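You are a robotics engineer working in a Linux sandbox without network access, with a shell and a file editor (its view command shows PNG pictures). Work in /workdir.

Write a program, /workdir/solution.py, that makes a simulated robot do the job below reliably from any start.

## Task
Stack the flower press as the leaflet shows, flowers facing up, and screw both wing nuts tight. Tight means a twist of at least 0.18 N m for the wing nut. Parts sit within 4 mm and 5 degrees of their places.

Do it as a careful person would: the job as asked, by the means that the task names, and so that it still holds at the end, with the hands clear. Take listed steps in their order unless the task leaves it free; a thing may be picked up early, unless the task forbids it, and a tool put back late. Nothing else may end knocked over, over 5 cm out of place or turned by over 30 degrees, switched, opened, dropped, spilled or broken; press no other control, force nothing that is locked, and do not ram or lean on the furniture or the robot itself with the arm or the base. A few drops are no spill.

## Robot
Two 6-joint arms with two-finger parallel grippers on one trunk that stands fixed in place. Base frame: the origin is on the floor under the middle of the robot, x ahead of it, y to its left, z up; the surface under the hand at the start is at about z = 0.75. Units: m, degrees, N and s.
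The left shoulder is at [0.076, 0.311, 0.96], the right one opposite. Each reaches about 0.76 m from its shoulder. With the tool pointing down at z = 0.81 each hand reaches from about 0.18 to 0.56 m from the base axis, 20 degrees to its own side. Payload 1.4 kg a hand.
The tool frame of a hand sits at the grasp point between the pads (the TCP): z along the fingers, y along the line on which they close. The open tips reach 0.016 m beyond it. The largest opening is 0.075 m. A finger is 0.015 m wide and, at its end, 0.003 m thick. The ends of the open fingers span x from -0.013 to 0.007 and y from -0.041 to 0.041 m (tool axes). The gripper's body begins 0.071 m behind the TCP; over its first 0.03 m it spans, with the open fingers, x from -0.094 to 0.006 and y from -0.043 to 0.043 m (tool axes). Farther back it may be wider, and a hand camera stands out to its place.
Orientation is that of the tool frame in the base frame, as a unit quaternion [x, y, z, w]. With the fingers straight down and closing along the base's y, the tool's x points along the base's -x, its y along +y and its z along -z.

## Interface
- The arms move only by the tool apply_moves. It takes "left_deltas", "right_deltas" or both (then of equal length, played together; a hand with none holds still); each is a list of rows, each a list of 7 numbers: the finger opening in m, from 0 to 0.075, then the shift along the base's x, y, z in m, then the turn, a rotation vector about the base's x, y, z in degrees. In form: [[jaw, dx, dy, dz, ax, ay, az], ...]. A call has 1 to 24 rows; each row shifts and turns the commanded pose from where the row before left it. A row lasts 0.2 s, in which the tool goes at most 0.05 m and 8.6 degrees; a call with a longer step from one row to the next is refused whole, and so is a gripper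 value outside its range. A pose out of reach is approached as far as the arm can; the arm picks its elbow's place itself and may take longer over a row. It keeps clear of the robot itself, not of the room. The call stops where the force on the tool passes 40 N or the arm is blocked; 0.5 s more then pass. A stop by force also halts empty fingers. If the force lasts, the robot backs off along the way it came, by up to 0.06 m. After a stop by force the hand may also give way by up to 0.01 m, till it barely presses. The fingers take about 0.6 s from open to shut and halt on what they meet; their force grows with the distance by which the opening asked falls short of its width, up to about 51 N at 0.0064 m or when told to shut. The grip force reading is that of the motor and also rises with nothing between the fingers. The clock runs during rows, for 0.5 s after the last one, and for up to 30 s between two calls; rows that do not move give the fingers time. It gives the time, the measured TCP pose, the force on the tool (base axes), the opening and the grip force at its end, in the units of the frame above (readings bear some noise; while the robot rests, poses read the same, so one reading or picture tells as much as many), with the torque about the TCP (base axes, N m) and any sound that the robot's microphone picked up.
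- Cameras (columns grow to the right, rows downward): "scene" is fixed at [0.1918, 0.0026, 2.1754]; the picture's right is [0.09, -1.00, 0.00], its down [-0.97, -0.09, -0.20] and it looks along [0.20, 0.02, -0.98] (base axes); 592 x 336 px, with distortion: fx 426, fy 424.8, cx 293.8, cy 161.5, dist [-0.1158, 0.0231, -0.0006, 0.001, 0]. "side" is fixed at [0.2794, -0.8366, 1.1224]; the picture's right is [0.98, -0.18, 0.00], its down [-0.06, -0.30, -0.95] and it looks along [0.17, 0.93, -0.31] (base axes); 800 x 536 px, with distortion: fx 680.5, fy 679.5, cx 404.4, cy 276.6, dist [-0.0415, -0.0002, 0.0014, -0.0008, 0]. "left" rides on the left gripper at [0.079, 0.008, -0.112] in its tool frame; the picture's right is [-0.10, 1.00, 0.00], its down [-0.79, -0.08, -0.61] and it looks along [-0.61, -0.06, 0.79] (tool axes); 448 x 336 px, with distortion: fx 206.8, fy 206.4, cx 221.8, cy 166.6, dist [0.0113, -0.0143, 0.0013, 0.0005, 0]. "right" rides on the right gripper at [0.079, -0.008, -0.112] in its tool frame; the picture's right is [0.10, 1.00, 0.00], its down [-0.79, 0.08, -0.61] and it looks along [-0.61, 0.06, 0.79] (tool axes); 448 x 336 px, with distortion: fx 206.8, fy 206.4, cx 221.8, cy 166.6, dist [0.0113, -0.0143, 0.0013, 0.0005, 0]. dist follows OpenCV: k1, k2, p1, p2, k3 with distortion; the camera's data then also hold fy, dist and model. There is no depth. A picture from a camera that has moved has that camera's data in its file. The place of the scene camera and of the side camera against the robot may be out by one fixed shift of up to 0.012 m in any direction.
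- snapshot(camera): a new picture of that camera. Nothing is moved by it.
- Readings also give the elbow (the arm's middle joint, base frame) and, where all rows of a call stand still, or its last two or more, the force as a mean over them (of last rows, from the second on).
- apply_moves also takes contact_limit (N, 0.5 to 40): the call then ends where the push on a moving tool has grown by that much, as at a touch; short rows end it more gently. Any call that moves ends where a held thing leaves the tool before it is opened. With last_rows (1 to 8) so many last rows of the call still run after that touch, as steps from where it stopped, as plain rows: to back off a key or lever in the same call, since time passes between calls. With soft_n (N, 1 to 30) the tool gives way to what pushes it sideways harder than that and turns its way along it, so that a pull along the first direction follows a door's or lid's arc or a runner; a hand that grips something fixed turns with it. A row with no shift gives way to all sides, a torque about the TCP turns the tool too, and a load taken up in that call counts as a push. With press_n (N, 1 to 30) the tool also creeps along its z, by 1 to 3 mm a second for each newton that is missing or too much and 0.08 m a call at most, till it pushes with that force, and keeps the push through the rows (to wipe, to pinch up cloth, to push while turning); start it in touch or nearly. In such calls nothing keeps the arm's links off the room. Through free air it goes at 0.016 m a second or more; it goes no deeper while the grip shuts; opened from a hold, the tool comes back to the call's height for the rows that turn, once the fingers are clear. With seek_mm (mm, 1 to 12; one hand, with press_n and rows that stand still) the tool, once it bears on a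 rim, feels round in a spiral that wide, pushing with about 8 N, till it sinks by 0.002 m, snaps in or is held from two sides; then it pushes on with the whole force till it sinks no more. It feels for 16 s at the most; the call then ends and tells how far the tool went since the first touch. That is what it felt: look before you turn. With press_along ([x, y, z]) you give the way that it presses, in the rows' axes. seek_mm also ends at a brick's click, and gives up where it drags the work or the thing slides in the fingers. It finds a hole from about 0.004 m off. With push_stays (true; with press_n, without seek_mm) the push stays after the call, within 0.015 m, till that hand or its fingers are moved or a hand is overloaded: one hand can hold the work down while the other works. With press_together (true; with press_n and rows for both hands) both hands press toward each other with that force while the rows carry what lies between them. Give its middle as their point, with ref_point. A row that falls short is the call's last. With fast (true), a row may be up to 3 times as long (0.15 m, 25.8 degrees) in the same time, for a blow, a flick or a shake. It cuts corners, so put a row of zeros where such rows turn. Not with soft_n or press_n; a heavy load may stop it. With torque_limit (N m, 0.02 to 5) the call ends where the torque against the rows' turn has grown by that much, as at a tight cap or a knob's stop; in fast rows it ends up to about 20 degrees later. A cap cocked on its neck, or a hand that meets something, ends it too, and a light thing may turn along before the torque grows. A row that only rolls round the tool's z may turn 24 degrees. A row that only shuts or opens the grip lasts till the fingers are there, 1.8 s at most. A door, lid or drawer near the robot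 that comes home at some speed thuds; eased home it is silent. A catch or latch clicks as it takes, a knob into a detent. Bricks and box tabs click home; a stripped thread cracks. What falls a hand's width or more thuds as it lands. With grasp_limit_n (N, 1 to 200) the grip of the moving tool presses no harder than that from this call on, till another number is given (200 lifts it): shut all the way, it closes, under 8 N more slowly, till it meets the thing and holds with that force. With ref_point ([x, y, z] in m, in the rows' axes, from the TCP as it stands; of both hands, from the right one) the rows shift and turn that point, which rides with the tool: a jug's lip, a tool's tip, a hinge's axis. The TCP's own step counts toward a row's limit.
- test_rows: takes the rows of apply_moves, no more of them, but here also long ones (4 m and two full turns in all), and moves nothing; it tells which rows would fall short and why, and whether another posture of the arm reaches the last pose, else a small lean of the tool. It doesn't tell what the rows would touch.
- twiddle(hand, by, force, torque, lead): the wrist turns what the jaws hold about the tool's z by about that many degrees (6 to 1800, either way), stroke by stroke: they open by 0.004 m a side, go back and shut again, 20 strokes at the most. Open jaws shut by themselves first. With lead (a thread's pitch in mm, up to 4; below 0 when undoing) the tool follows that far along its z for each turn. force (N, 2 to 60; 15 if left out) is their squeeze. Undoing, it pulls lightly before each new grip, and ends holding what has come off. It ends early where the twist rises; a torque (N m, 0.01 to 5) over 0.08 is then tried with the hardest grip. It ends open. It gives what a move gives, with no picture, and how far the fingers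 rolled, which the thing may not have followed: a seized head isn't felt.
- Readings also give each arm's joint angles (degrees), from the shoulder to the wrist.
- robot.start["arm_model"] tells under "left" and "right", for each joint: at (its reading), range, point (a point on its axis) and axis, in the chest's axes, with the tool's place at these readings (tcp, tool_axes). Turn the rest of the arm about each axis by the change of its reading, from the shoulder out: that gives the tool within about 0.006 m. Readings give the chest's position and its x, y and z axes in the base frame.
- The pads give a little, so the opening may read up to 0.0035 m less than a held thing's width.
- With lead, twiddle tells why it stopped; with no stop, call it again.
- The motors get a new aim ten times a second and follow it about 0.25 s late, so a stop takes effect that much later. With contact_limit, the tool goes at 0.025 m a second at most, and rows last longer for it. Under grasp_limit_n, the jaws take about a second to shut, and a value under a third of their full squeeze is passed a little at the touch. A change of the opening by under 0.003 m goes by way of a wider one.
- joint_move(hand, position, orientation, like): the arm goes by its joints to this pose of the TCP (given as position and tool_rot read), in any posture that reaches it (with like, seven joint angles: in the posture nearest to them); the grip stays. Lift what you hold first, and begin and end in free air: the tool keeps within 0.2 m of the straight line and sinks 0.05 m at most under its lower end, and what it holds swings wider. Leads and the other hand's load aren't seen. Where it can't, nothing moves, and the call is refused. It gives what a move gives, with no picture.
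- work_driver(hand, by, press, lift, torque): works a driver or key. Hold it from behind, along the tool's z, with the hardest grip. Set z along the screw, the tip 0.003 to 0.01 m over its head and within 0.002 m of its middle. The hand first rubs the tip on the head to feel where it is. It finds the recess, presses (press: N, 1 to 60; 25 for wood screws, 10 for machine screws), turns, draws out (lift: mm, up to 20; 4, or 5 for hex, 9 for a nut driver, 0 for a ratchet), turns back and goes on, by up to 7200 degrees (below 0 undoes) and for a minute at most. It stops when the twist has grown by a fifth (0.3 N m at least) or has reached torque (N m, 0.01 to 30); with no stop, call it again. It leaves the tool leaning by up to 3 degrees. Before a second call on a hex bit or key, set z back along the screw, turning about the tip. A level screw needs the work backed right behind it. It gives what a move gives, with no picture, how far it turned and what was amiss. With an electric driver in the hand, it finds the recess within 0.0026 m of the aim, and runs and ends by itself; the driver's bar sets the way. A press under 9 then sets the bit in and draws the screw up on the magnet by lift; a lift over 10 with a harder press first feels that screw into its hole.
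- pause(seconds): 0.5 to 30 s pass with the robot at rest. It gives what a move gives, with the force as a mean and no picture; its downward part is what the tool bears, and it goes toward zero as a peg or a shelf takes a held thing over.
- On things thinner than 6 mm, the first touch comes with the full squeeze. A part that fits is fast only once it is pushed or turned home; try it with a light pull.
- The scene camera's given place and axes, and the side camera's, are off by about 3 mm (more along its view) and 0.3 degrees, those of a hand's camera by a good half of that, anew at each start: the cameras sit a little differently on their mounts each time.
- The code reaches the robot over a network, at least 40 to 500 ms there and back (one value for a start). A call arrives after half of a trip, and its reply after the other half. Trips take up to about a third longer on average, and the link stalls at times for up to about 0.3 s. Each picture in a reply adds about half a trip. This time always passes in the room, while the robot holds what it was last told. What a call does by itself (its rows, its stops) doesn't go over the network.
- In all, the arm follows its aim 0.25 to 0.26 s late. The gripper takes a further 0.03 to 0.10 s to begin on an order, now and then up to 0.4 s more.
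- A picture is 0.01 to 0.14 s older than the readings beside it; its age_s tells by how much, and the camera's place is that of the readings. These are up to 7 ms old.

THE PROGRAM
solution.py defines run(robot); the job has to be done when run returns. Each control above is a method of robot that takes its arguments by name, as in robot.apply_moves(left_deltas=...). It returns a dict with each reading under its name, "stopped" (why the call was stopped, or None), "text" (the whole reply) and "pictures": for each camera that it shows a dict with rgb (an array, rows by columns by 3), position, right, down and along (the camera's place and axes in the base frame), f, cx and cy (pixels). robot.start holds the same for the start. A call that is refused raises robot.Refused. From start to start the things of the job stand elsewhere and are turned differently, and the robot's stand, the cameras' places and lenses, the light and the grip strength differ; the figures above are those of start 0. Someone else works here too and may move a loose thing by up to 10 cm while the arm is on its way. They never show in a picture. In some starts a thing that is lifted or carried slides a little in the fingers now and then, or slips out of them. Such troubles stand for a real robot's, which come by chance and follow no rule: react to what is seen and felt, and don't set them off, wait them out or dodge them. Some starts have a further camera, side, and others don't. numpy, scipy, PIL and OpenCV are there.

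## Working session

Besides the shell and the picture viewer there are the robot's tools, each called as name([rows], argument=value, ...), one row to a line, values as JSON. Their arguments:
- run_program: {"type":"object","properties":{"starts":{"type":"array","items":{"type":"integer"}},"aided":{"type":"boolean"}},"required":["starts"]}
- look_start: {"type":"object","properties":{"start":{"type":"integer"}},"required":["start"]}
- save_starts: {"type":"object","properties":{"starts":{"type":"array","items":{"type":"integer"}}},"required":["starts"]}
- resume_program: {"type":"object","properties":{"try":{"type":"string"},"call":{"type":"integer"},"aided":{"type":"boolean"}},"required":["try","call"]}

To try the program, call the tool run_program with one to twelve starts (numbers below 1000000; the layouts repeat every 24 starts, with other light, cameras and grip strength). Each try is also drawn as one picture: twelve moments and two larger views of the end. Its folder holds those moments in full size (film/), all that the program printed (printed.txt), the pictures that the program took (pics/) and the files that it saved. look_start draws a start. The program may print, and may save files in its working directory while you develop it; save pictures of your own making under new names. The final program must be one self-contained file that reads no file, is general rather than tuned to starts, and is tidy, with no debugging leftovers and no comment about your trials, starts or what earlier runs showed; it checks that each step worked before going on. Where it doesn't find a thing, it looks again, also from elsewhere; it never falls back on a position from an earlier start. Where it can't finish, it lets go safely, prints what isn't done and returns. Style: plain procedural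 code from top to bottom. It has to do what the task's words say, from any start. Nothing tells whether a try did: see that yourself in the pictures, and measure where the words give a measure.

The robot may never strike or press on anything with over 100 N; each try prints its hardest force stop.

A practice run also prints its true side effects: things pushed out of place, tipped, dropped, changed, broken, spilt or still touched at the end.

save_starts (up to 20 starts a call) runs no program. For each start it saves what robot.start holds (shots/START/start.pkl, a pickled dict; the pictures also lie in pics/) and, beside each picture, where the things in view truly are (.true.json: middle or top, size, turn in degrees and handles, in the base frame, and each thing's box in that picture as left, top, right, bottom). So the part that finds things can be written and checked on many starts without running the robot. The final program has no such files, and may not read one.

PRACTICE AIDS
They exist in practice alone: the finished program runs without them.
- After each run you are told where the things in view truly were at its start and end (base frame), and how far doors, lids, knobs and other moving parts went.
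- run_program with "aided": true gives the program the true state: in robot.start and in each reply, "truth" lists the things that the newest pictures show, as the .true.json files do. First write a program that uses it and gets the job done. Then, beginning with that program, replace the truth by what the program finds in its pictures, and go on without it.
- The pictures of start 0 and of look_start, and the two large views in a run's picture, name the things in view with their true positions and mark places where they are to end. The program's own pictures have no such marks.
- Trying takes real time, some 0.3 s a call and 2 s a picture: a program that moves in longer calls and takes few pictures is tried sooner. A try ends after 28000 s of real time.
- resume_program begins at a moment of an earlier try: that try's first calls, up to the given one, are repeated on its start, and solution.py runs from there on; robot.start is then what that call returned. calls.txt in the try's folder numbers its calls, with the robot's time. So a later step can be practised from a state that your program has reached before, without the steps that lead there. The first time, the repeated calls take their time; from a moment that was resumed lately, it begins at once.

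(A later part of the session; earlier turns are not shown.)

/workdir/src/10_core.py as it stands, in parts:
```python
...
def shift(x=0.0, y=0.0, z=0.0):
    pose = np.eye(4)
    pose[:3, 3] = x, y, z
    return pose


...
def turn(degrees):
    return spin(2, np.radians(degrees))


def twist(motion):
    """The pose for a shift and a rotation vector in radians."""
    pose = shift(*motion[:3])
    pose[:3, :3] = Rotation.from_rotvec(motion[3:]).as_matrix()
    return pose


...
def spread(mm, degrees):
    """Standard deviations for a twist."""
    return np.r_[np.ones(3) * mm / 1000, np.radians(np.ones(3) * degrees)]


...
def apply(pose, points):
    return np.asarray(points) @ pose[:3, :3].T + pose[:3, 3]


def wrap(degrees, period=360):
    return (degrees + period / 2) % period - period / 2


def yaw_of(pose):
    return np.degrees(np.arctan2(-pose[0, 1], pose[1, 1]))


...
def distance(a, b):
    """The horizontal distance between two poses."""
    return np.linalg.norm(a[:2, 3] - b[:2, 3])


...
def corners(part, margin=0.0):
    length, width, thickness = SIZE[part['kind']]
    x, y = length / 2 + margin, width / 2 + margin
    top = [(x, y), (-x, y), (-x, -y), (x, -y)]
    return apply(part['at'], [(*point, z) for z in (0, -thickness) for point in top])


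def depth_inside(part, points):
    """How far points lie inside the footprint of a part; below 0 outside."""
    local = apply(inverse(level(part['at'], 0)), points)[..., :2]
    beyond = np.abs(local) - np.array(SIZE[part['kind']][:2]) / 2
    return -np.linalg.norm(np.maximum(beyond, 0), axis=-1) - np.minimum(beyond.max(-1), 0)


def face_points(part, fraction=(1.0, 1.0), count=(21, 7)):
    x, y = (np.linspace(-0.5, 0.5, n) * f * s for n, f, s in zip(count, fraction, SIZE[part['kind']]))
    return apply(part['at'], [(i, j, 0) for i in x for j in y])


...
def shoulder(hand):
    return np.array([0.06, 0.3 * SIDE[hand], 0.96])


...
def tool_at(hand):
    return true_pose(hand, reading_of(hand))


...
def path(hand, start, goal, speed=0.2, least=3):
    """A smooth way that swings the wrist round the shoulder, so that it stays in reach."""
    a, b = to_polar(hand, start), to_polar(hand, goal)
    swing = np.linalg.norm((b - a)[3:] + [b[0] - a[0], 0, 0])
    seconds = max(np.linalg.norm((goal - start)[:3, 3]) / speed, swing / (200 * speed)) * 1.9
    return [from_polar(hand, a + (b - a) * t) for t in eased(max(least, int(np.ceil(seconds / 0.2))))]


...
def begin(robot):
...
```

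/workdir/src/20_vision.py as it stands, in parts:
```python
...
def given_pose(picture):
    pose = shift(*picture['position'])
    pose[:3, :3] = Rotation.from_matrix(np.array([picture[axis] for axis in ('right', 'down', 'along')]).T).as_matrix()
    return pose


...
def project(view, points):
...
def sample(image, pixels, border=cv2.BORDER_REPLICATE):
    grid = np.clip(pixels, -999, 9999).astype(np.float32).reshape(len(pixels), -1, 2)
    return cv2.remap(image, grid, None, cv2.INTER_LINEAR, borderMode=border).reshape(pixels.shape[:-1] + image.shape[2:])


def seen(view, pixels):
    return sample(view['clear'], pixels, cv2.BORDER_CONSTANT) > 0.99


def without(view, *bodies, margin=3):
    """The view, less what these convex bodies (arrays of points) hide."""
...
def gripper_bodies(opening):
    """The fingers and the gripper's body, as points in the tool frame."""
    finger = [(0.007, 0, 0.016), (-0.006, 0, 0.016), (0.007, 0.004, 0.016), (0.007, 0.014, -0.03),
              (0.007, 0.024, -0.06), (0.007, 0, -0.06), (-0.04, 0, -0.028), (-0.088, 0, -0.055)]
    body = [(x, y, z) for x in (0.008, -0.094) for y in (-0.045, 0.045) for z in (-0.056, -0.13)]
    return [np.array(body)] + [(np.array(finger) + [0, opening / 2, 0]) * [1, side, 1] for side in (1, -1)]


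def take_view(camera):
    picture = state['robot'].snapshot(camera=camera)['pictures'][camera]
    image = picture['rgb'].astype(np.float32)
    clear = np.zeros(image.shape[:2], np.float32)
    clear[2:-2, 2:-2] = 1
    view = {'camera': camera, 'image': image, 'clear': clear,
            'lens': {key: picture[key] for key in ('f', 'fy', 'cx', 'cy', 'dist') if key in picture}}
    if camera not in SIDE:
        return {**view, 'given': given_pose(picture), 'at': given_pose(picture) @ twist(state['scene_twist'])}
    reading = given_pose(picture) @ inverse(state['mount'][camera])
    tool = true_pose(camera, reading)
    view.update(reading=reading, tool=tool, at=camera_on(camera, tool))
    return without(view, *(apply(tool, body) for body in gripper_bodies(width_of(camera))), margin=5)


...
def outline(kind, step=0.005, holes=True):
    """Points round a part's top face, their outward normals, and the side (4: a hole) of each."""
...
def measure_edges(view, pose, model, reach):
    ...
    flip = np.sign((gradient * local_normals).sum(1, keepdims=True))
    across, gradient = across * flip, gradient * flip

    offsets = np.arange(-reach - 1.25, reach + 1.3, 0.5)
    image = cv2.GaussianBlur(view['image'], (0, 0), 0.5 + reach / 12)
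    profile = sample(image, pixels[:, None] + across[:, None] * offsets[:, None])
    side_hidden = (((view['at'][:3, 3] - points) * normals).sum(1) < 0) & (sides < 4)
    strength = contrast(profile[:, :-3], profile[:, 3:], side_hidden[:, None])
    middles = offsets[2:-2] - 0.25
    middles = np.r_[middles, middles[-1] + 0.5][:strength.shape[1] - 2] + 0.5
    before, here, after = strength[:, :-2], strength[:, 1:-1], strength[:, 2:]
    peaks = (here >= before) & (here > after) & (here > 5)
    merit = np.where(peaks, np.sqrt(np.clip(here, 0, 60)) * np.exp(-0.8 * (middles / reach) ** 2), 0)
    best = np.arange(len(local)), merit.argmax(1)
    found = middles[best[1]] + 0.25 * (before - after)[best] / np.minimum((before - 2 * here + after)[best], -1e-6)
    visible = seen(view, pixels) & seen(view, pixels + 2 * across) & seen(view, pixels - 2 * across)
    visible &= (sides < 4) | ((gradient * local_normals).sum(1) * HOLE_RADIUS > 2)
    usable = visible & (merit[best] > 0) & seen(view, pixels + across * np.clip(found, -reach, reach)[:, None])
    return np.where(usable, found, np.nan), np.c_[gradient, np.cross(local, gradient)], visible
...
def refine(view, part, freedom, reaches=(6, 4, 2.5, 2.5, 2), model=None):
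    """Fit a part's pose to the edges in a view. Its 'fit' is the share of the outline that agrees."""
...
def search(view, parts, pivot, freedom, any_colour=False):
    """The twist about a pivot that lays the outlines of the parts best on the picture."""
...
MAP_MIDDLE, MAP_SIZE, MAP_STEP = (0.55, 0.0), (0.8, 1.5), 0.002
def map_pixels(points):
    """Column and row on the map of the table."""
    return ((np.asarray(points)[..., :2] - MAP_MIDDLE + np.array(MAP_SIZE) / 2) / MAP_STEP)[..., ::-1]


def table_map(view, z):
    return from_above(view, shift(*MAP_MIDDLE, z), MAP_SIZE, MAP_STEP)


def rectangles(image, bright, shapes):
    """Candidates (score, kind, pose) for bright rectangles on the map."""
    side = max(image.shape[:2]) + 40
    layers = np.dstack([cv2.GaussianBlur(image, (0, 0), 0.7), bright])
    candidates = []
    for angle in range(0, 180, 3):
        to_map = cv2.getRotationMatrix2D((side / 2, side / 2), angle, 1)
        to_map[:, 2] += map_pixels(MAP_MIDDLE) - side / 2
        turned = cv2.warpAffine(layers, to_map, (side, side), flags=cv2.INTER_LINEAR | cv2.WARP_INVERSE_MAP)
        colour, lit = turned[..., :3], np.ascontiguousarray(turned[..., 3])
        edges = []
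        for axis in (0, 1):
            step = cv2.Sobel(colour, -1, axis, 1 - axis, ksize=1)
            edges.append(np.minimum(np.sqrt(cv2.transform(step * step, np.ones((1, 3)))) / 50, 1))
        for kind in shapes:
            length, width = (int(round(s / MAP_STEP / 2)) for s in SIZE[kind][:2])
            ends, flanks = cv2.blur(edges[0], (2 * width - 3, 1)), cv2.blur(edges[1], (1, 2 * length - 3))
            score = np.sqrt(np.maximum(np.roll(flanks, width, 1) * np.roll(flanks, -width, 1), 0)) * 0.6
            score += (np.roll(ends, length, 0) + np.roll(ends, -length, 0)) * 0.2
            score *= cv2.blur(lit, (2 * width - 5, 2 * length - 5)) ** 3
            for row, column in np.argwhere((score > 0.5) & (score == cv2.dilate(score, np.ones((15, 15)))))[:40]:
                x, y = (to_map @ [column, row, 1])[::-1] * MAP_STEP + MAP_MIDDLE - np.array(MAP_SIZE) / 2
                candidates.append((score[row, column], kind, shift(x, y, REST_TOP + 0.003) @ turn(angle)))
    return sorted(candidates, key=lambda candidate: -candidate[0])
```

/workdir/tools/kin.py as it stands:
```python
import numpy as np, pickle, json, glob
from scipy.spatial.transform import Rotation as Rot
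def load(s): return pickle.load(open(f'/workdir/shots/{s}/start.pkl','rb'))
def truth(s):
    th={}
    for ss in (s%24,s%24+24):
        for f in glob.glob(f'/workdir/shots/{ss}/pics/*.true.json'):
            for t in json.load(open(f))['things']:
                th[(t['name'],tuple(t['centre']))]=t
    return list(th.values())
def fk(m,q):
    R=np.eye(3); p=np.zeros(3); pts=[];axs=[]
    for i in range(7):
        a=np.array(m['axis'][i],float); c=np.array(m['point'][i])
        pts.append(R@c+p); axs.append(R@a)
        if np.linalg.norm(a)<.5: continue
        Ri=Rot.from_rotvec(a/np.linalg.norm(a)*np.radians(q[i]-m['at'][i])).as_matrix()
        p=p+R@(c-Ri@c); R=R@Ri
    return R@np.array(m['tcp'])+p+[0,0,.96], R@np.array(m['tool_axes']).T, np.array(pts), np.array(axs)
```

View /workdir/view/a.png

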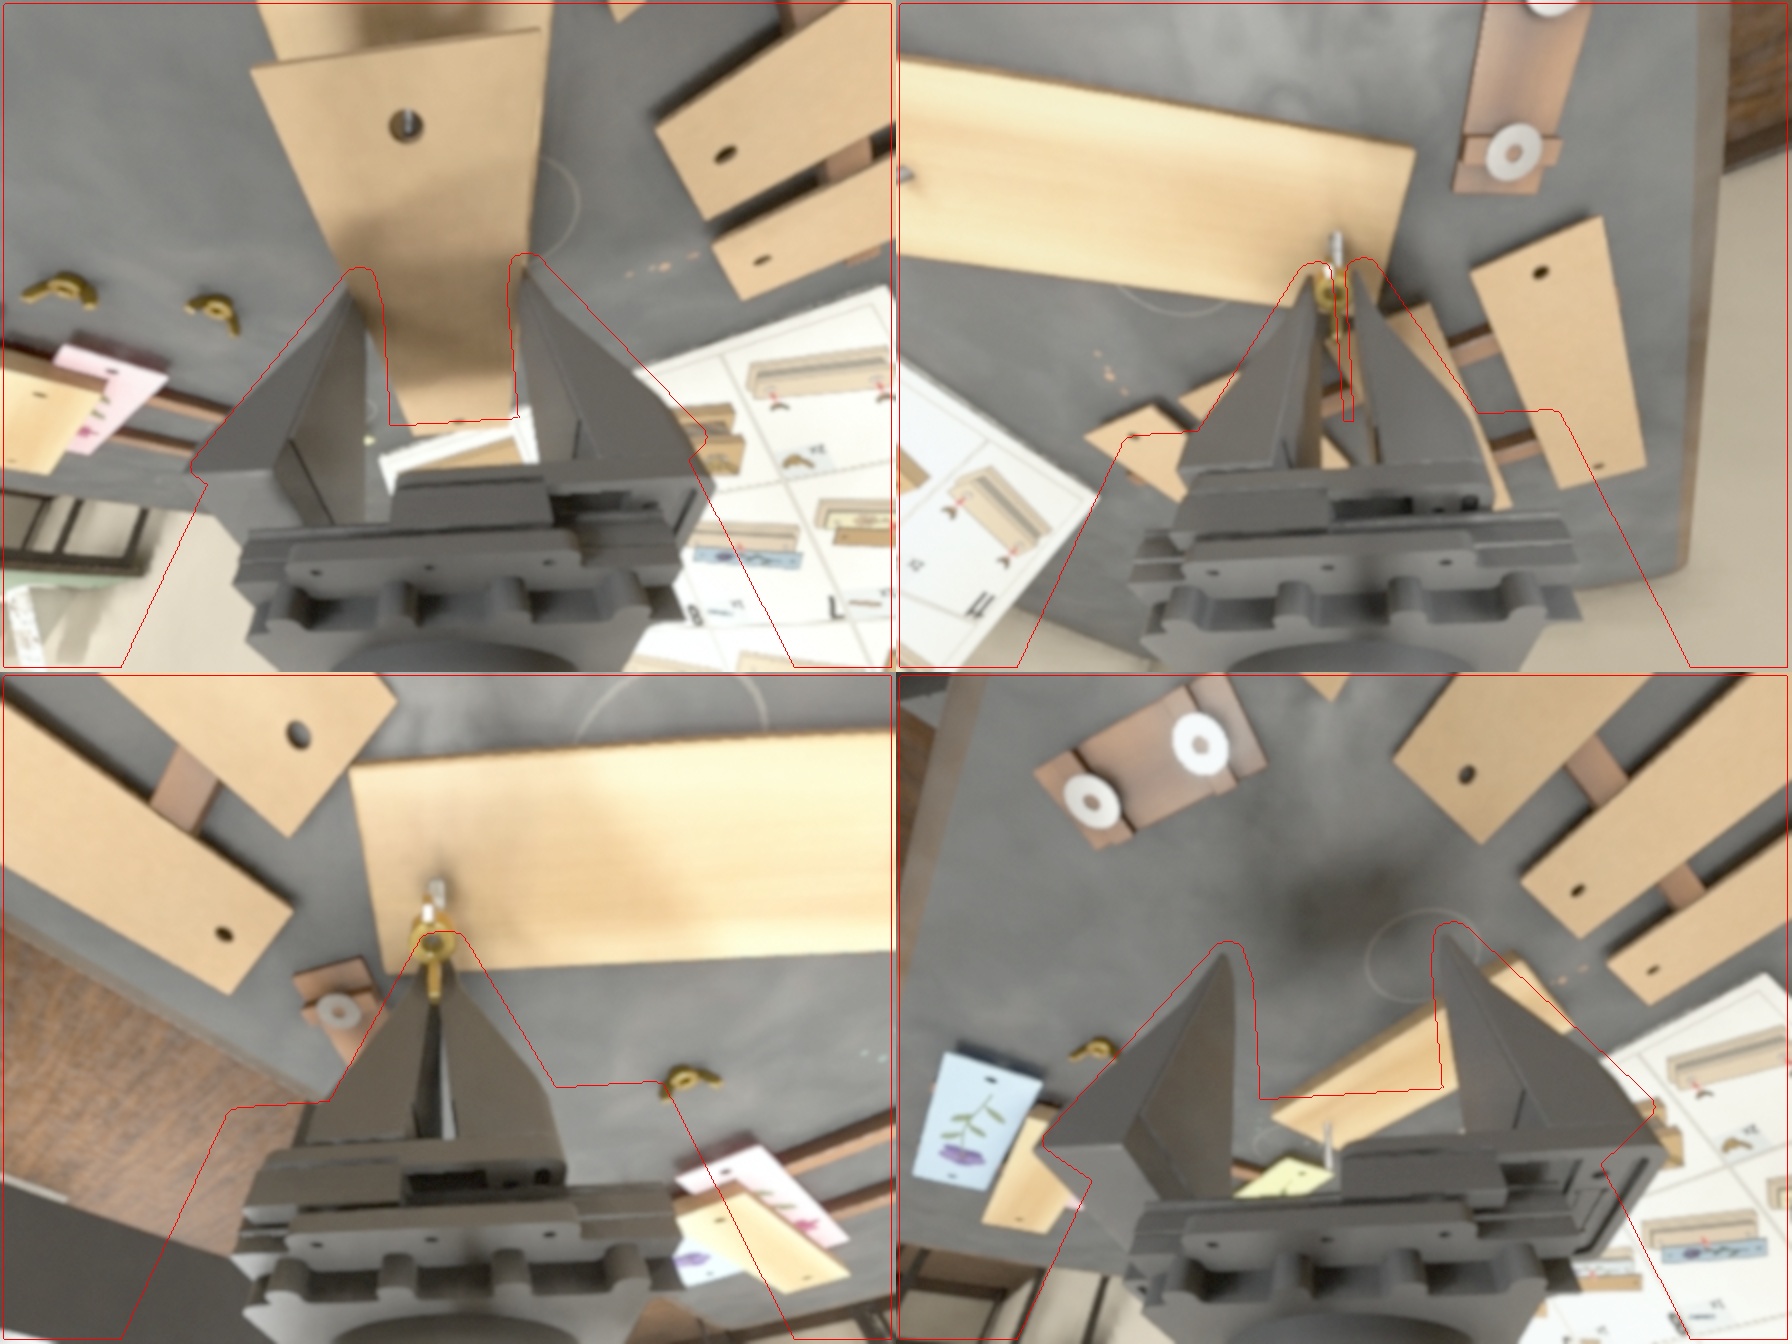

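```bash
cd /workdir && python3 - <<'E'
s=open('src/20_vision.py').read()
s=s.replace("""    middles = offsets[2:-2] - 0.25
    middles = np.r_[middles, middles[-1] + 0.5][:strength.shape[1] - 2] + 0.5
""","""    middles = offsets[1:-4] + 0.75
""")
s=s.replace("""    finger = [(0.007, 0, 0.016), (-0.006, 0, 0.016), (0.007, 0.004, 0.016), (0.007, 0.014, -0.03),
              (0.007, 0.024, -0.06), (0.007, 0, -0.06), (-0.04, 0, -0.028), (-0.088, 0, -0.055)]
    body = [(x, y, z) for x in (0.008, -0.094) for y in (-0.045, 0.045) for z in (-0.056, -0.13)]
""","""    finger = [(0.004, 0, 0.016), (-0.006, 0, 0.016), (0.004, 0.003, 0.016), (0.004, 0.014, -0.03),
              (0.004, 0.026, -0.064), (0.004, 0, -0.064), (-0.04, 0.003, -0.028), (-0.088, 0.008, -0.06)]
    body = [(x, y, z) for x in (0.004, -0.094) for y in (-0.045, 0.045) for z in (-0.064, -0.13)]
""")
s=s.replace("""def take_view(camera):""","""def arm_bodies(hand):
    \"\"\"The links of an arm, as points in the base frame.\"\"\"
    tool = tool_at(hand)
    centre = apply(tool, -WRIST_TO_TCP)
    joints = [shoulder(hand), state['reply'][hand + '_elbow'], centre - 0.074 * tool[:3, 2], centre - [0, 0, 0.11]]
    ball = np.array(list(itertools.product((-0.04, 0.04), repeat=3)))
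    return [np.r_[ball + a, ball + b] for a, b in zip(joints, joints[1:])]


def take_view(camera):""")
s=s.replace("""        return {**view, 'given': given_pose(picture), 'at': given_pose(picture) @ twist(state['scene_twist'])}
""","""        view.update(given=given_pose(picture), at=given_pose(picture) @ twist(state['scene_twist']))
        return without(view, *arm_bodies('left'), *arm_bodies('right'), margin=1)
""")
s+='''def colour_name(view, part):
    """Which blotter this is, told by its flower; 'spacer' for a plain face."""
    pixels = project(view, face_points(part, (0.72, 0.7), (48, 13)))
    colours = sample(view['image'], pixels)[seen(view, pixels)]
    if len(colours) < 300:
        return None
    paper = np.percentile(colours, 75, axis=0)
    shade = np.log((colours + 8) / (paper + 8))
    tint = shade - shade.mean(1, keepdims=True)
    petals = (np.linalg.norm(tint, axis=1) > 0.1) & (tint[:, 1] < 0.5 * np.abs(tint).max(1)) & (shade.mean(1) < -0.08)
    if petals.mean() < 0.04:
        return 'spacer'
    red, green, blue = colours[petals].mean(0)
    hue = np.degrees(np.arctan2(np.sqrt(3) * (green - blue), 2 * red - green - blue))
    return 'yellow' if hue > 8 else 'pink' if hue > -45 else 'blue'


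def overlap(part, other, margin=0.0):
    return (depth_inside(other, face_points(part)) > -margin).mean()


def find_parts(view):
    """The base, the board and the plates that a view of the whole table shows."""
    image, valid = table_map(view, REST_TOP + 0.003)
    light = image.max(2)
    ground = cv2.morphologyEx(cv2.blur(light, (7, 7)), cv2.MORPH_OPEN, np.ones((91, 91)))
    bright = ((light > 1.25 * ground + 8) & valid).astype(np.float32)
    found = []
    for score, kind, pose in rectangles(image * valid[..., None], bright, ('base', 'board', 'spacer'))[:150]:
        part = {'kind': kind, 'at': pose}
        if any(other['kind'] == kind and distance(other['at'], pose) < 0.008
               and abs(wrap(yaw_of(other['at']) - yaw_of(pose), 180)) < 7 for other in found):
            continue
        part['at'] = search(view, [part], pose, spread([2, 2, 0.01], [0.01, 0.01, 1.5]), True) @ pose if 0 else pose
        part = refine(view, part, spread([5, 5, 0.1], [0.1, 0.1, 3]), (2, 1.5, 1.5))
        local, normals, _ = outline(kind, 0.01, holes=False)
        around = sample(light, map_pixels(apply(part['at'], local + 0.012 * normals)))
        inside = sample(image, map_pixels(face_points(part, (0.72, 0.7))))
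        tint = inside / inside.sum(1, keepdims=True)
        part.update(score=score, apart=(around < 0.8 * np.median(inside.max(1))).mean(),
                    mottled=np.abs(tint - np.median(tint, 0)).sum(1).mean())
        found.append(part)
    return found


'''
open('src/20_vision.py','w').write(s)
E
cat > tools/dev.py <<'E'
import sys,glob,time,pickle,json; sys.path.insert(0,'/workdir/tools')
import kin
def source(): return ''.join(open(f).read() for f in sorted(glob.glob('/workdir/src/[0-8]*.py')))
def kind_of(t):
    n=t['name']; return n.split()[0] if 'blotter' in n else 'rest' if n=='drying rest' else 'wrest' if n=='washer rest' else n.split()[-1]
class Fake:
    class Refused(Exception): pass
    def __init__(s,start): s.start=start
    def snapshot(s,camera): return s.start
E
cat > /tmp/t.py <<'E'
import sys; sys.path.insert(0,'/workdir/tools')
from dev import *
exec(source())
for s in map(int,sys.argv[1:]):
    begin(Fake(kin.load(s))); v=take_view('scene'); t0=time.time(); F=find_parts(v); T=kin.truth(s); print('start',s,len(F),'%.1fs'%(time.time()-t0))
    for p in F[:int(14)]:
        m=[kind_of(t) for t in T if np.linalg.norm(p['at'][:2,3]-t['centre'][:2])<.02 and abs(wrap(yaw_of(p['at'])-t['yaw'],180))<6 and 'rest' not in t['name'] and abs(t['size'][0]-SIZE[p['kind']][0])<.005 and abs(t['size'][1]-SIZE[p['kind']][1])<.005]
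        print('   %-6s %-6s score %.2f fit %.2f apart %.2f mott %.3f'%(p['kind'],m[0] if m else '--',p['score'],p['fit'],p['apart'],p['mottled']),colour_name(v,p),p['at'][:2,3].round(2))
E
python3 /tmp/t.py 2 9 22 14
```

```text
start 2 33 7.7s
   spacer yellow score 0.99 fit 1.00 apart 0.95 mott 0.048 yellow [ 0.68 -0.26]
   spacer spacer score 0.99 fit 1.00 apart 0.98 mott 0.007 spacer [0.41 0.36]
   base   base   score 0.99 fit 1.00 apart 0.97 mott 0.021 spacer [0.54 0.03]
   spacer spacer score 0.98 fit 1.00 apart 0.96 mott 0.012 spacer [0.49 0.33]
   spacer spacer score 0.95 fit 1.00 apart 0.91 mott 0.015 spacer [0.65 0.27]
   spacer spacer score 0.95 fit 1.00 apart 0.91 mott 0.014 spacer [0.57 0.3 ]
   spacer blue   score 0.95 fit 1.00 apart 0.89 mott 0.018 blue [ 0.42 -0.27]
   spacer pink   score 0.79 fit 0.74 apart 0.68 mott 0.038 pink [ 0.51 -0.27]
   board  board  score 0.78 fit 0.71 apart 0.67 mott 0.021 spacer [ 0.54 -0.23]
   spacer --     score 0.69 fit 0.51 apart 0.59 mott 0.021 spacer [ 0.55 -0.23]
   board  --     score 0.68 fit 0.82 apart 0.95 mott 0.043 yellow [ 0.68 -0.25]
   board  --     score 0.67 fit 0.81 apart 0.98 mott 0.008 spacer [0.41 0.35]
   board  --     score 0.66 fit 0.82 apart 0.92 mott 0.016 blue [ 0.42 -0.28]
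   board  --     score 0.65 fit 0.81 apart 0.98 mott 0.013 spacer [0.49 0.34]
start 9 53 7.1s
   base   base   score 0.99 fit 1.00 apart 1.00 mott 0.028 yellow [ 0.46 -0.04]
   board  board  score 0.99 fit 0.93 apart 0.90 mott 0.028 yellow [ 0.63 -0.42]
   spacer blue   score 0.99 fit 1.00 apart 1.00 mott 0.030 blue [ 0.33 -0.37]
   spacer spacer score 0.98 fit 1.00 apart 1.00 mott 0.007 spacer [0.39 0.21]
   spacer spacer score 0.98 fit 1.00 apart 1.00 mott 0.006 spacer [0.3  0.21]
   spacer pink   score 0.98 fit 1.00 apart 1.00 mott 0.047 pink [ 0.42 -0.36]
   spacer spacer score 0.98 fit 1.00 apart 1.00 mott 0.007 spacer [0.56 0.22]
   spacer spacer score 0.98 fit 1.00 apart 1.00 mott 0.007 spacer [0.48 0.21]
   spacer --     score 0.84 fit 0.91 apart 0.75 mott 0.029 yellow [ 0.64 -0.42]
   spacer --     score 0.84 fit 0.90 apart 0.75 mott 0.027 yellow [ 0.62 -0.42]
   spacer yellow score 0.77 fit 0.71 apart 0.80 mott 0.070 yellow [ 0.59 -0.35]
   spacer --     score 0.70 fit 0.66 apart 0.54 mott 0.003 spacer [ 0.82 -0.2 ]
   board  --     score 0.66 fit 0.81 apart 1.00 mott 0.008 spacer [0.56 0.21]
   board  --     score 0.65 fit 0.85 apart 1.00 mott 0.043 pink [ 0.42 -0.37]
start 22 34 6.6s
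   spacer spacer score 1.00 fit 1.00 apart 1.00 mott 0.006 spacer [0.66 0.44]
   base   base   score 0.99 fit 1.00 apart 1.00 mott 0.017 spacer [0.49 0.15]
   spacer pink   score 0.99 fit 1.00 apart 0.98 mott 0.045 pink [ 0.42 -0.17]
   spacer spacer score 0.98 fit 1.00 apart 1.00 mott 0.005 spacer [0.4  0.45]
   spacer spacer score 0.98 fit 1.00 apart 1.00 mott 0.005 spacer [0.57 0.44]
   spacer spacer score 0.96 fit 1.00 apart 0.98 mott 0.005 spacer [0.49 0.44]
   spacer blue   score 0.94 fit 1.00 apart 1.00 mott 0.028 blue [ 0.34 -0.19]
   board  board  score 0.84 fit 0.87 apart 0.77 mott 0.023 spacer [ 0.6  -0.15]
   spacer yellow score 0.75 fit 0.69 apart 0.70 mott 0.037 yellow [ 0.59 -0.14]
   spacer --     score 0.69 fit 0.68 apart 0.62 mott 0.021 spacer [ 0.6  -0.16]
   spacer --     score 0.69 fit 0.69 apart 0.61 mott 0.023 spacer [ 0.61 -0.14]
   board  --     score 0.66 fit 0.82 apart 0.98 mott 0.042 pink [ 0.42 -0.16]
   board  --     score 0.64 fit 0.81 apart 1.00 mott 0.007 spacer [0.66 0.43]
   board  --     score 0.63 fit 0.86 apart 0.97 mott 0.006 spacer [0.4  0.44]
start 14 40 7.3s
   spacer yellow score 0.99 fit 1.00 apart 1.00 mott 0.048 yellow [ 0.72 -0.38]
   spacer spacer score 0.97 fit 1.00 apart 0.98 mott 0.004 spacer [0.46 0.24]
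   base   base   score 0.97 fit 1.00 apart 1.00 mott 0.018 spacer [ 0.59 -0.06]
   spacer spacer score 0.97 fit 1.00 apart 0.98 mott 0.006 spacer [0.7  0.15]
   spacer spacer score 0.95 fit 1.00 apart 0.98 mott 0.008 spacer [0.54 0.21]
   spacer spacer score 0.95 fit 1.00 apart 0.96 mott 0.007 spacer [0.62 0.18]
   board  board  score 0.93 fit 0.91 apart 0.82 mott 0.021 spacer [ 0.5  -0.38]
   spacer pink   score 0.81 fit 0.80 apart 0.79 mott 0.059 yellow [ 0.55 -0.33]
   spacer --     score 0.78 fit 0.86 apart 0.66 mott 0.023 spacer [ 0.51 -0.38]
   spacer --     score 0.78 fit 0.82 apart 0.68 mott 0.021 spacer [ 0.49 -0.38]
   spacer blue   score 0.76 fit 0.81 apart 0.79 mott 0.067 yellow [ 0.47 -0.31]
   board  --     score 0.66 fit 0.81 apart 1.00 mott 0.044 yellow [ 0.72 -0.37]
   board  --     score 0.65 fit 0.84 apart 0.98 mott 0.005 spacer [0.45 0.23]
   board  --     score 0.64 fit 0.83 apart 1.00 mott 0.044 yellow [ 0.72 -0.39]
```

```bash
cd /workdir && python3 - <<'E'
s=open('src/20_vision.py').read()
i=s.index('def rectangles('); j=s.index('def colour_name')
s=s[:i]+'''def rectangles(image, bright):
    """The likeliest places on the map for bright rectangles of the parts' sizes, best first."""
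    image = cv2.GaussianBlur(image, (0, 0), 0.7)
    dx, dy = (cv2.Sobel(image, -1, axis, 1 - axis, ksize=1) for axis in (0, 1))
    tensor = np.dstack([(dx * dx).sum(2), 2 * (dx * dy).sum(2), (dy * dy).sum(2)]).reshape(-1, 3)
    solid = cv2.morphologyEx(bright.astype(np.uint8), cv2.MORPH_CLOSE, np.ones((7, 7)))
    middles = np.flatnonzero(cv2.distanceTransform(solid, cv2.DIST_L2, 3) * MAP_STEP > 0.016)
    columns, candidates = image.shape[1], []
    for kind in ('base', 'board', 'spacer'):
        points, normals, sides = outline(kind, 0.012, holes=False)
        face = face_points({'kind': kind, 'at': np.eye(4)}, (0.9, 0.65), (7, 3))
        scores, angles = np.zeros(bright.size, np.float32), np.zeros(bright.size)
        for angle in range(0, 180, 2):
            rim, inside = ((apply(turn(angle), p)[:, :2] / MAP_STEP).round().astype(int) @ [columns, 1]
                           for p in (points, face))
            cover = solid.take(middles[:, None] + inside, mode='clip').mean(1)
            spots, cover = middles[cover > 0.85], cover[cover > 0.85]
            nx, ny, _ = apply(turn(angle), normals).T
            power = (tensor.take(spots[:, None] + rim, axis=0, mode='clip') * np.c_[nx * nx, nx * ny, ny * ny]).sum(2)
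            edge = [np.sqrt(np.clip(power[:, sides == side] / 2500, 0, 1)).mean(1) for side in range(4)]
            score = (0.2 * (edge[0] + edge[1]) + 0.6 * np.sqrt(edge[2] * edge[3])) * cover
            better = score > scores[spots]
            scores[spots[better]], angles[spots[better]] = score[better], angle
        scores = scores.reshape(bright.shape)
        for row, column in np.argwhere((scores > 0.55) & (scores == cv2.dilate(scores, np.ones((7, 7))))):
            x, y = np.array([row, column]) * MAP_STEP + MAP_MIDDLE - np.array(MAP_SIZE) / 2
            pose = shift(x, y, REST_TOP + 0.003) @ turn(angles[row * columns + column])
            candidates.append({'kind': kind, 'at': pose, 'score': scores[row, column]})
    return sorted(candidates, key=lambda candidate: -candidate['score'])


'''+s[j:]
s=s.replace("(np.linalg.norm(tint, axis=1) > 0.1) & (tint[:, 1] < 0.5 * np.abs(tint).max(1)) & (shade.mean(1) < -0.08)","(np.linalg.norm(tint, axis=1) > 0.12) & (tint[:, 1] < 0.4 * np.abs(tint).max(1)) & (shade.mean(1) < -0.12)")
i=s.index('    bright = ((light > 1.25')
s=s[:i]+'''    found = []
    for part in rectangles(image, (light > 1.2 * ground + 8) & valid):
        if any(overlap(part, other) > (0.4 if 'base' in (part['kind'], other['kind']) else 0.75)
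               or other['kind'] == part['kind'] != 'spacer' for other in found):
            continue
        local, normals, _ = outline(part['kind'], 0.01, holes=False)
        around = sample(light, map_pixels(apply(part['at'], local + 0.012 * normals)))
        apart = (around < 0.82 * np.median(sample(light, map_pixels(face_points(part))))).mean()
        if apart > 0.4 and part['score'] + 0.3 * apart > 0.84:
            found.append(refine(view, part, spread([5, 5, 0.1], [0.1, 0.1, 3]), (2, 1.5, 1.5)))
    for part in found:
        if part['kind'] == 'spacer':
            covers = [corners(other) for other in found if other['kind'] == 'board']
            part['kind'] = colour_name(without(view, *covers, margin=1), part)
    return [part for part in found if part['kind']]


'''
open('src/20_vision.py','w').write(s)
E
cat > /tmp/t.py <<'E'
import sys; sys.path.insert(0,'/workdir/tools')
from dev import *
exec(source())
for s in range(40):
    begin(Fake(kin.load(s))); v=take_view('scene'); t0=time.time(); F=find_parts(v); T=[t for t in kin.truth(s) if kind_of(t) in SIZE]; o=[]; hit=[]
    for p in F:
        m=[i for i,t in enumerate(T) if np.linalg.norm(p['at'][:2,3]-t['centre'][:2])<.025 and abs(wrap(yaw_of(p['at'])-t['yaw'],180))<6 and kind_of(t)==p['kind']]; hit+=m
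        if not m: o.append('FALSE %s %.2f %s'%(p['kind'],p['score'],p['at'][:2,3].round(2)))
    for i,t in enumerate(T):
        if i not in hit:
            P=face_points({'kind':kind_of(t),'at':shift(*t['centre'])@turn(t['yaw'])}); vis=seen(v,project(v,P)).mean()
            if vis>.93: o.append('miss %s'%kind_of(t))
    print(s,len(F),'%.1fs'%(time.time()-t0),*o,sep=' ')
E
python3 /tmp/t.py
```

```text
0 6 3.8s FALSE board 0.69 [ 0.66 -0.28] miss yellow
1 9 8.8s FALSE board 0.74 [0.58 0.41] FALSE spacer 0.64 [ 0.86 -0.04] miss spacer
2 8 3.8s miss pink
3 9 2.6s
4 6 4.6s FALSE yellow 0.63 [0.62 0.25] FALSE yellow 0.60 [0.36 0.21] miss spacer
5 5 8.7s FALSE board 0.75 [ 0.63 -0.25] FALSE yellow 0.67 [ 0.75 -0.04] miss yellow
6 7 8.5s FALSE board 0.72 [ 0.32 -0.21] FALSE yellow 0.70 [0.44 0.34] FALSE base 0.69 [0.77 0.3 ] FALSE yellow 0.58 [0.44 0.38] miss blue
7 7 7.2s
8 9 2.1s miss blue
9 11 7.4s FALSE spacer 0.76 [0.85 0.11] FALSE spacer 0.70 [ 0.82 -0.2 ]
10 6 7.0s FALSE yellow 0.76 [0.55 0.42] FALSE spacer 0.76 [ 0.44 -0.13] FALSE board 0.71 [ 0.63 -0.07] miss pink miss yellow miss spacer miss board
11 6 7.7s FALSE board 0.71 [0.49 0.24] FALSE base 0.68 [0.84 0.12] miss spacer
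12 8 5.7s FALSE yellow 0.73 [0.85 0.01] FALSE yellow 0.71 [0.83 0.18]
13 9 8.5s FALSE yellow 0.70 [ 0.79 -0.03] miss blue
14 9 3.6s FALSE yellow 0.85 [ 0.55 -0.33] FALSE spacer 0.85 [ 0.47 -0.31] miss pink miss blue
15 8 8.8s
16 4 12.4s miss yellow
17 9 3.5s FALSE spacer 0.70 [ 0.81 -0.06]
18 3 20.3s FALSE base 0.67 [0.74 0.14] FALSE board 0.65 [ 0.55 -0.18] miss yellow
19 10 2.1s FALSE spacer 0.70 [ 0.57 -0.19]
20 8 9.7s
21 8 3.6s miss pink
22 8 4.4s miss yellow
23 8 13.3s
24 8 5.9s FALSE yellow 0.70 [0.8  0.01]
25 14 17.0s FALSE yellow 0.69 [ 0.47 -0.1 ] FALSE yellow 0.67 [ 0.53 -0.09] FALSE spacer 0.65 [ 0.6 -0.1] FALSE yellow 0.65 [0.72 0.12] FALSE spacer 0.60 [0.51 0.34] FALSE yellow 0.59 [ 0.44 -0.13] miss blue
26 8 7.0s miss pink
27 15 7.8s FALSE yellow 0.82 [0.81 0.22] FALSE yellow 0.74 [0.75 0.22] FALSE yellow 0.73 [0.71 0.23] FALSE yellow 0.72 [0.82 0.12] FALSE yellow 0.70 [ 0.84 -0.05] FALSE yellow 0.69 [0.72 0.23]
28 7 6.7s miss pink
29 7 7.2s FALSE spacer 0.66 [ 0.58 -0.2 ] FALSE board 0.66 [0.63 0.32] miss yellow miss spacer
30 8 16.6s FALSE base 0.70 [0.78 0.3 ] FALSE board 0.64 [0.53 0.35] FALSE yellow 0.63 [ 0.4  -0.13] FALSE blue 0.60 [ 0.33 -0.17] miss yellow miss spacer
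31 7 4.8s
32 9 2.4s FALSE yellow 0.92 [ 0.57 -0.21] miss pink miss blue
33 10 5.8s FALSE blue 0.68 [ 0.33 -0.33]
34 4 12.4s miss pink
35 10 8.4s FALSE spacer 0.86 [ 0.46 -0.35] FALSE spacer 0.79 [0.91 0.1 ] FALSE spacer 0.72 [ 0.9 -0.2] miss pink
36 7 5.3s FALSE spacer 0.84 [ 0.63 -0.22] FALSE base 0.66 [0.83 0.29] miss yellow
37 8 6.4s
38 7 1.4s FALSE yellow 0.84 [ 0.55 -0.34] FALSE board 0.72 [0.45 0.22] miss spacer miss pink
39 10 6.2s FALSE yellow 0.64 [ 0.64 -0.33]
```

```bash
cd /workdir && python3 - <<'E'
s=open('src/20_vision.py').read()
s=s.replace("""    middles = np.flatnonzero(cv2.distanceTransform(solid, cv2.DIST_L2, 3) * MAP_STEP > 0.016)
""","""    middles = np.flatnonzero(cv2.distanceTransform(solid, cv2.DIST_L2, 3) * MAP_STEP > 0.016)[::2]
""")
s=s.replace("outline(kind, 0.012, holes=False)\n        face","outline(kind, 0.016, holes=False)\n        face").replace("(0.9, 0.65), (7, 3))","(0.9, 0.65), (5, 3))")
s=s.replace("""            cover = solid.take(middles[:, None] + inside, mode='clip').mean(1)
            spots, cover = middles[cover > 0.85], cover[cover > 0.85]
""","""            spots = middles[solid.take(middles[:, None] + inside, mode='clip').sum(1) >= len(inside) - 1]
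""").replace("score = (0.2 * (edge[0] + edge[1]) + 0.6 * np.sqrt(edge[2] * edge[3])) * cover","score = 0.2 * (edge[0] + edge[1]) + 0.6 * np.sqrt(edge[2] * edge[3])")
i=s.index('def find_parts')
s=s[:i]+'''def light_and_dark(image, valid):
    """Masks of what is bright enough to be a part, and of what is as dark as the table."""
    light = image.max(2)
    rows, columns = (slice(*sorted(map_pixels([(0.34, -0.45), (0.68, 0.45)])[:, i].astype(int))) for i in (1, 0))
    usual = np.percentile(light[rows, columns][valid[rows, columns]], 40)
    ground = cv2.morphologyEx(cv2.blur(light, (7, 7)), cv2.MORPH_OPEN, np.ones((91, 91)))
    dark = light < 1.25 * np.clip(ground, 0.85 * usual, 1.2 * usual) + 8
    pale = cv2.morphologyEx((~dark | ~valid).astype(np.uint8), cv2.MORPH_CLOSE, np.ones((5, 5)))
    leaflet_and_walls = cv2.morphologyEx(pale, cv2.MORPH_OPEN, np.ones((81, 81))) > 0
    return ~dark & valid & ~leaflet_and_walls, dark & valid


def find_parts(view):
    """The base, the board and the plates that a view of the whole table shows."""
    image, valid = table_map(view, REST_TOP + 0.003)
    bright, dark = light_and_dark(image, valid)
    candidates = rectangles(image, bright)
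    for part in candidates:
        local, normals, _ = outline(part['kind'], 0.01, holes=False)
        part['apart'] = sample(dark.astype(np.float32), map_pixels(apply(part['at'], local + 0.012 * normals))).mean()
    found = []
    for kind, least_score, least_apart in (('base', 0.72, 0.6), ('spacer', 0.9, 0.7), ('board', 0.62, 0.35),
                                           ('spacer', 0.75, 0.55)):
        for part in candidates:
            if part['kind'] != kind or part['score'] < least_score or part['apart'] < least_apart:
                continue
            if all(overlap(part, other) < (0.5 if other['kind'] == 'base' else 0.75) for other in found):
                found.append(refine(view, part, spread([5, 5, 0.1], [0.1, 0.1, 3]), (2, 1.5, 1.5)))
                if kind != 'spacer':
                    break
    bare = without(view, *(corners(part) for part in found if part['kind'] == 'board'), margin=2)
    found = [{**part, 'kind': colour_name(bare, part)} if part['kind'] == 'spacer' else part for part in found]
    return [part for part in found if part['kind']]


'''
open('src/20_vision.py','w').write(s)
E
sed -i "s/if not m: o.append('FALSE %s %.2f %s'%(p\['kind'\],p\['score'\],/if not m: o.append('FALSE %s %.2f %.2f %s'%(p['kind'],p['score'],p['apart'],/; s/print(s,len(F)/if o or s<3: print(s,len(F)/" /tmp/t.py; python3 /tmp/t.py
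```

```text
0 7 0.9s FALSE board 0.70 0.54 [0.8  0.02]
1 6 0.6s FALSE board 0.67 0.96 [ 0.61 -0.12] miss yellow
2 8 0.9s miss pink
4 2 0.5s miss spacer
5 4 2.1s FALSE board 0.73 0.84 [ 0.63 -0.25] miss yellow
6 3 0.4s FALSE board 0.65 0.82 [ 0.58 -0.2 ] miss yellow
8 8 0.5s miss blue
10 5 0.6s miss pink miss spacer
11 4 0.4s FALSE board 0.71 0.70 [0.49 0.24] miss spacer miss spacer
13 8 1.1s miss blue
14 9 0.9s FALSE spacer 0.86 0.71 [ 0.55 -0.33] FALSE spacer 0.85 0.75 [ 0.47 -0.31] miss pink miss blue
15 5 1.2s miss yellow
16 4 0.5s miss yellow
20 7 0.7s miss yellow
21 8 1.8s miss pink
22 8 1.1s miss yellow
23 5 0.5s miss base
25 8 1.1s miss blue
26 8 2.9s miss pink
28 7 0.7s miss pink
29 6 0.5s FALSE board 0.65 0.56 [ 0.54 -0.2 ] miss yellow
30 4 0.6s miss yellow
31 7 0.6s FALSE spacer 0.75 0.66 [ 0.61 -0.27] miss yellow
32 8 0.6s FALSE yellow 0.91 0.83 [ 0.57 -0.21] miss pink miss blue
33 9 0.5s FALSE spacer 0.76 0.75 [ 0.59 -0.35] miss yellow
34 3 0.5s miss pink
35 8 1.2s FALSE spacer 0.94 0.85 [ 0.63 -0.4 ] FALSE spacer 0.79 0.57 [0.91 0.1 ] miss pink miss yellow
36 6 0.7s FALSE spacer 0.85 0.74 [ 0.63 -0.22] miss yellow
37 7 0.7s miss blue
38 7 0.5s FALSE yellow 0.85 0.70 [ 0.55 -0.34] miss pink
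39 8 1.6s miss yellow
```

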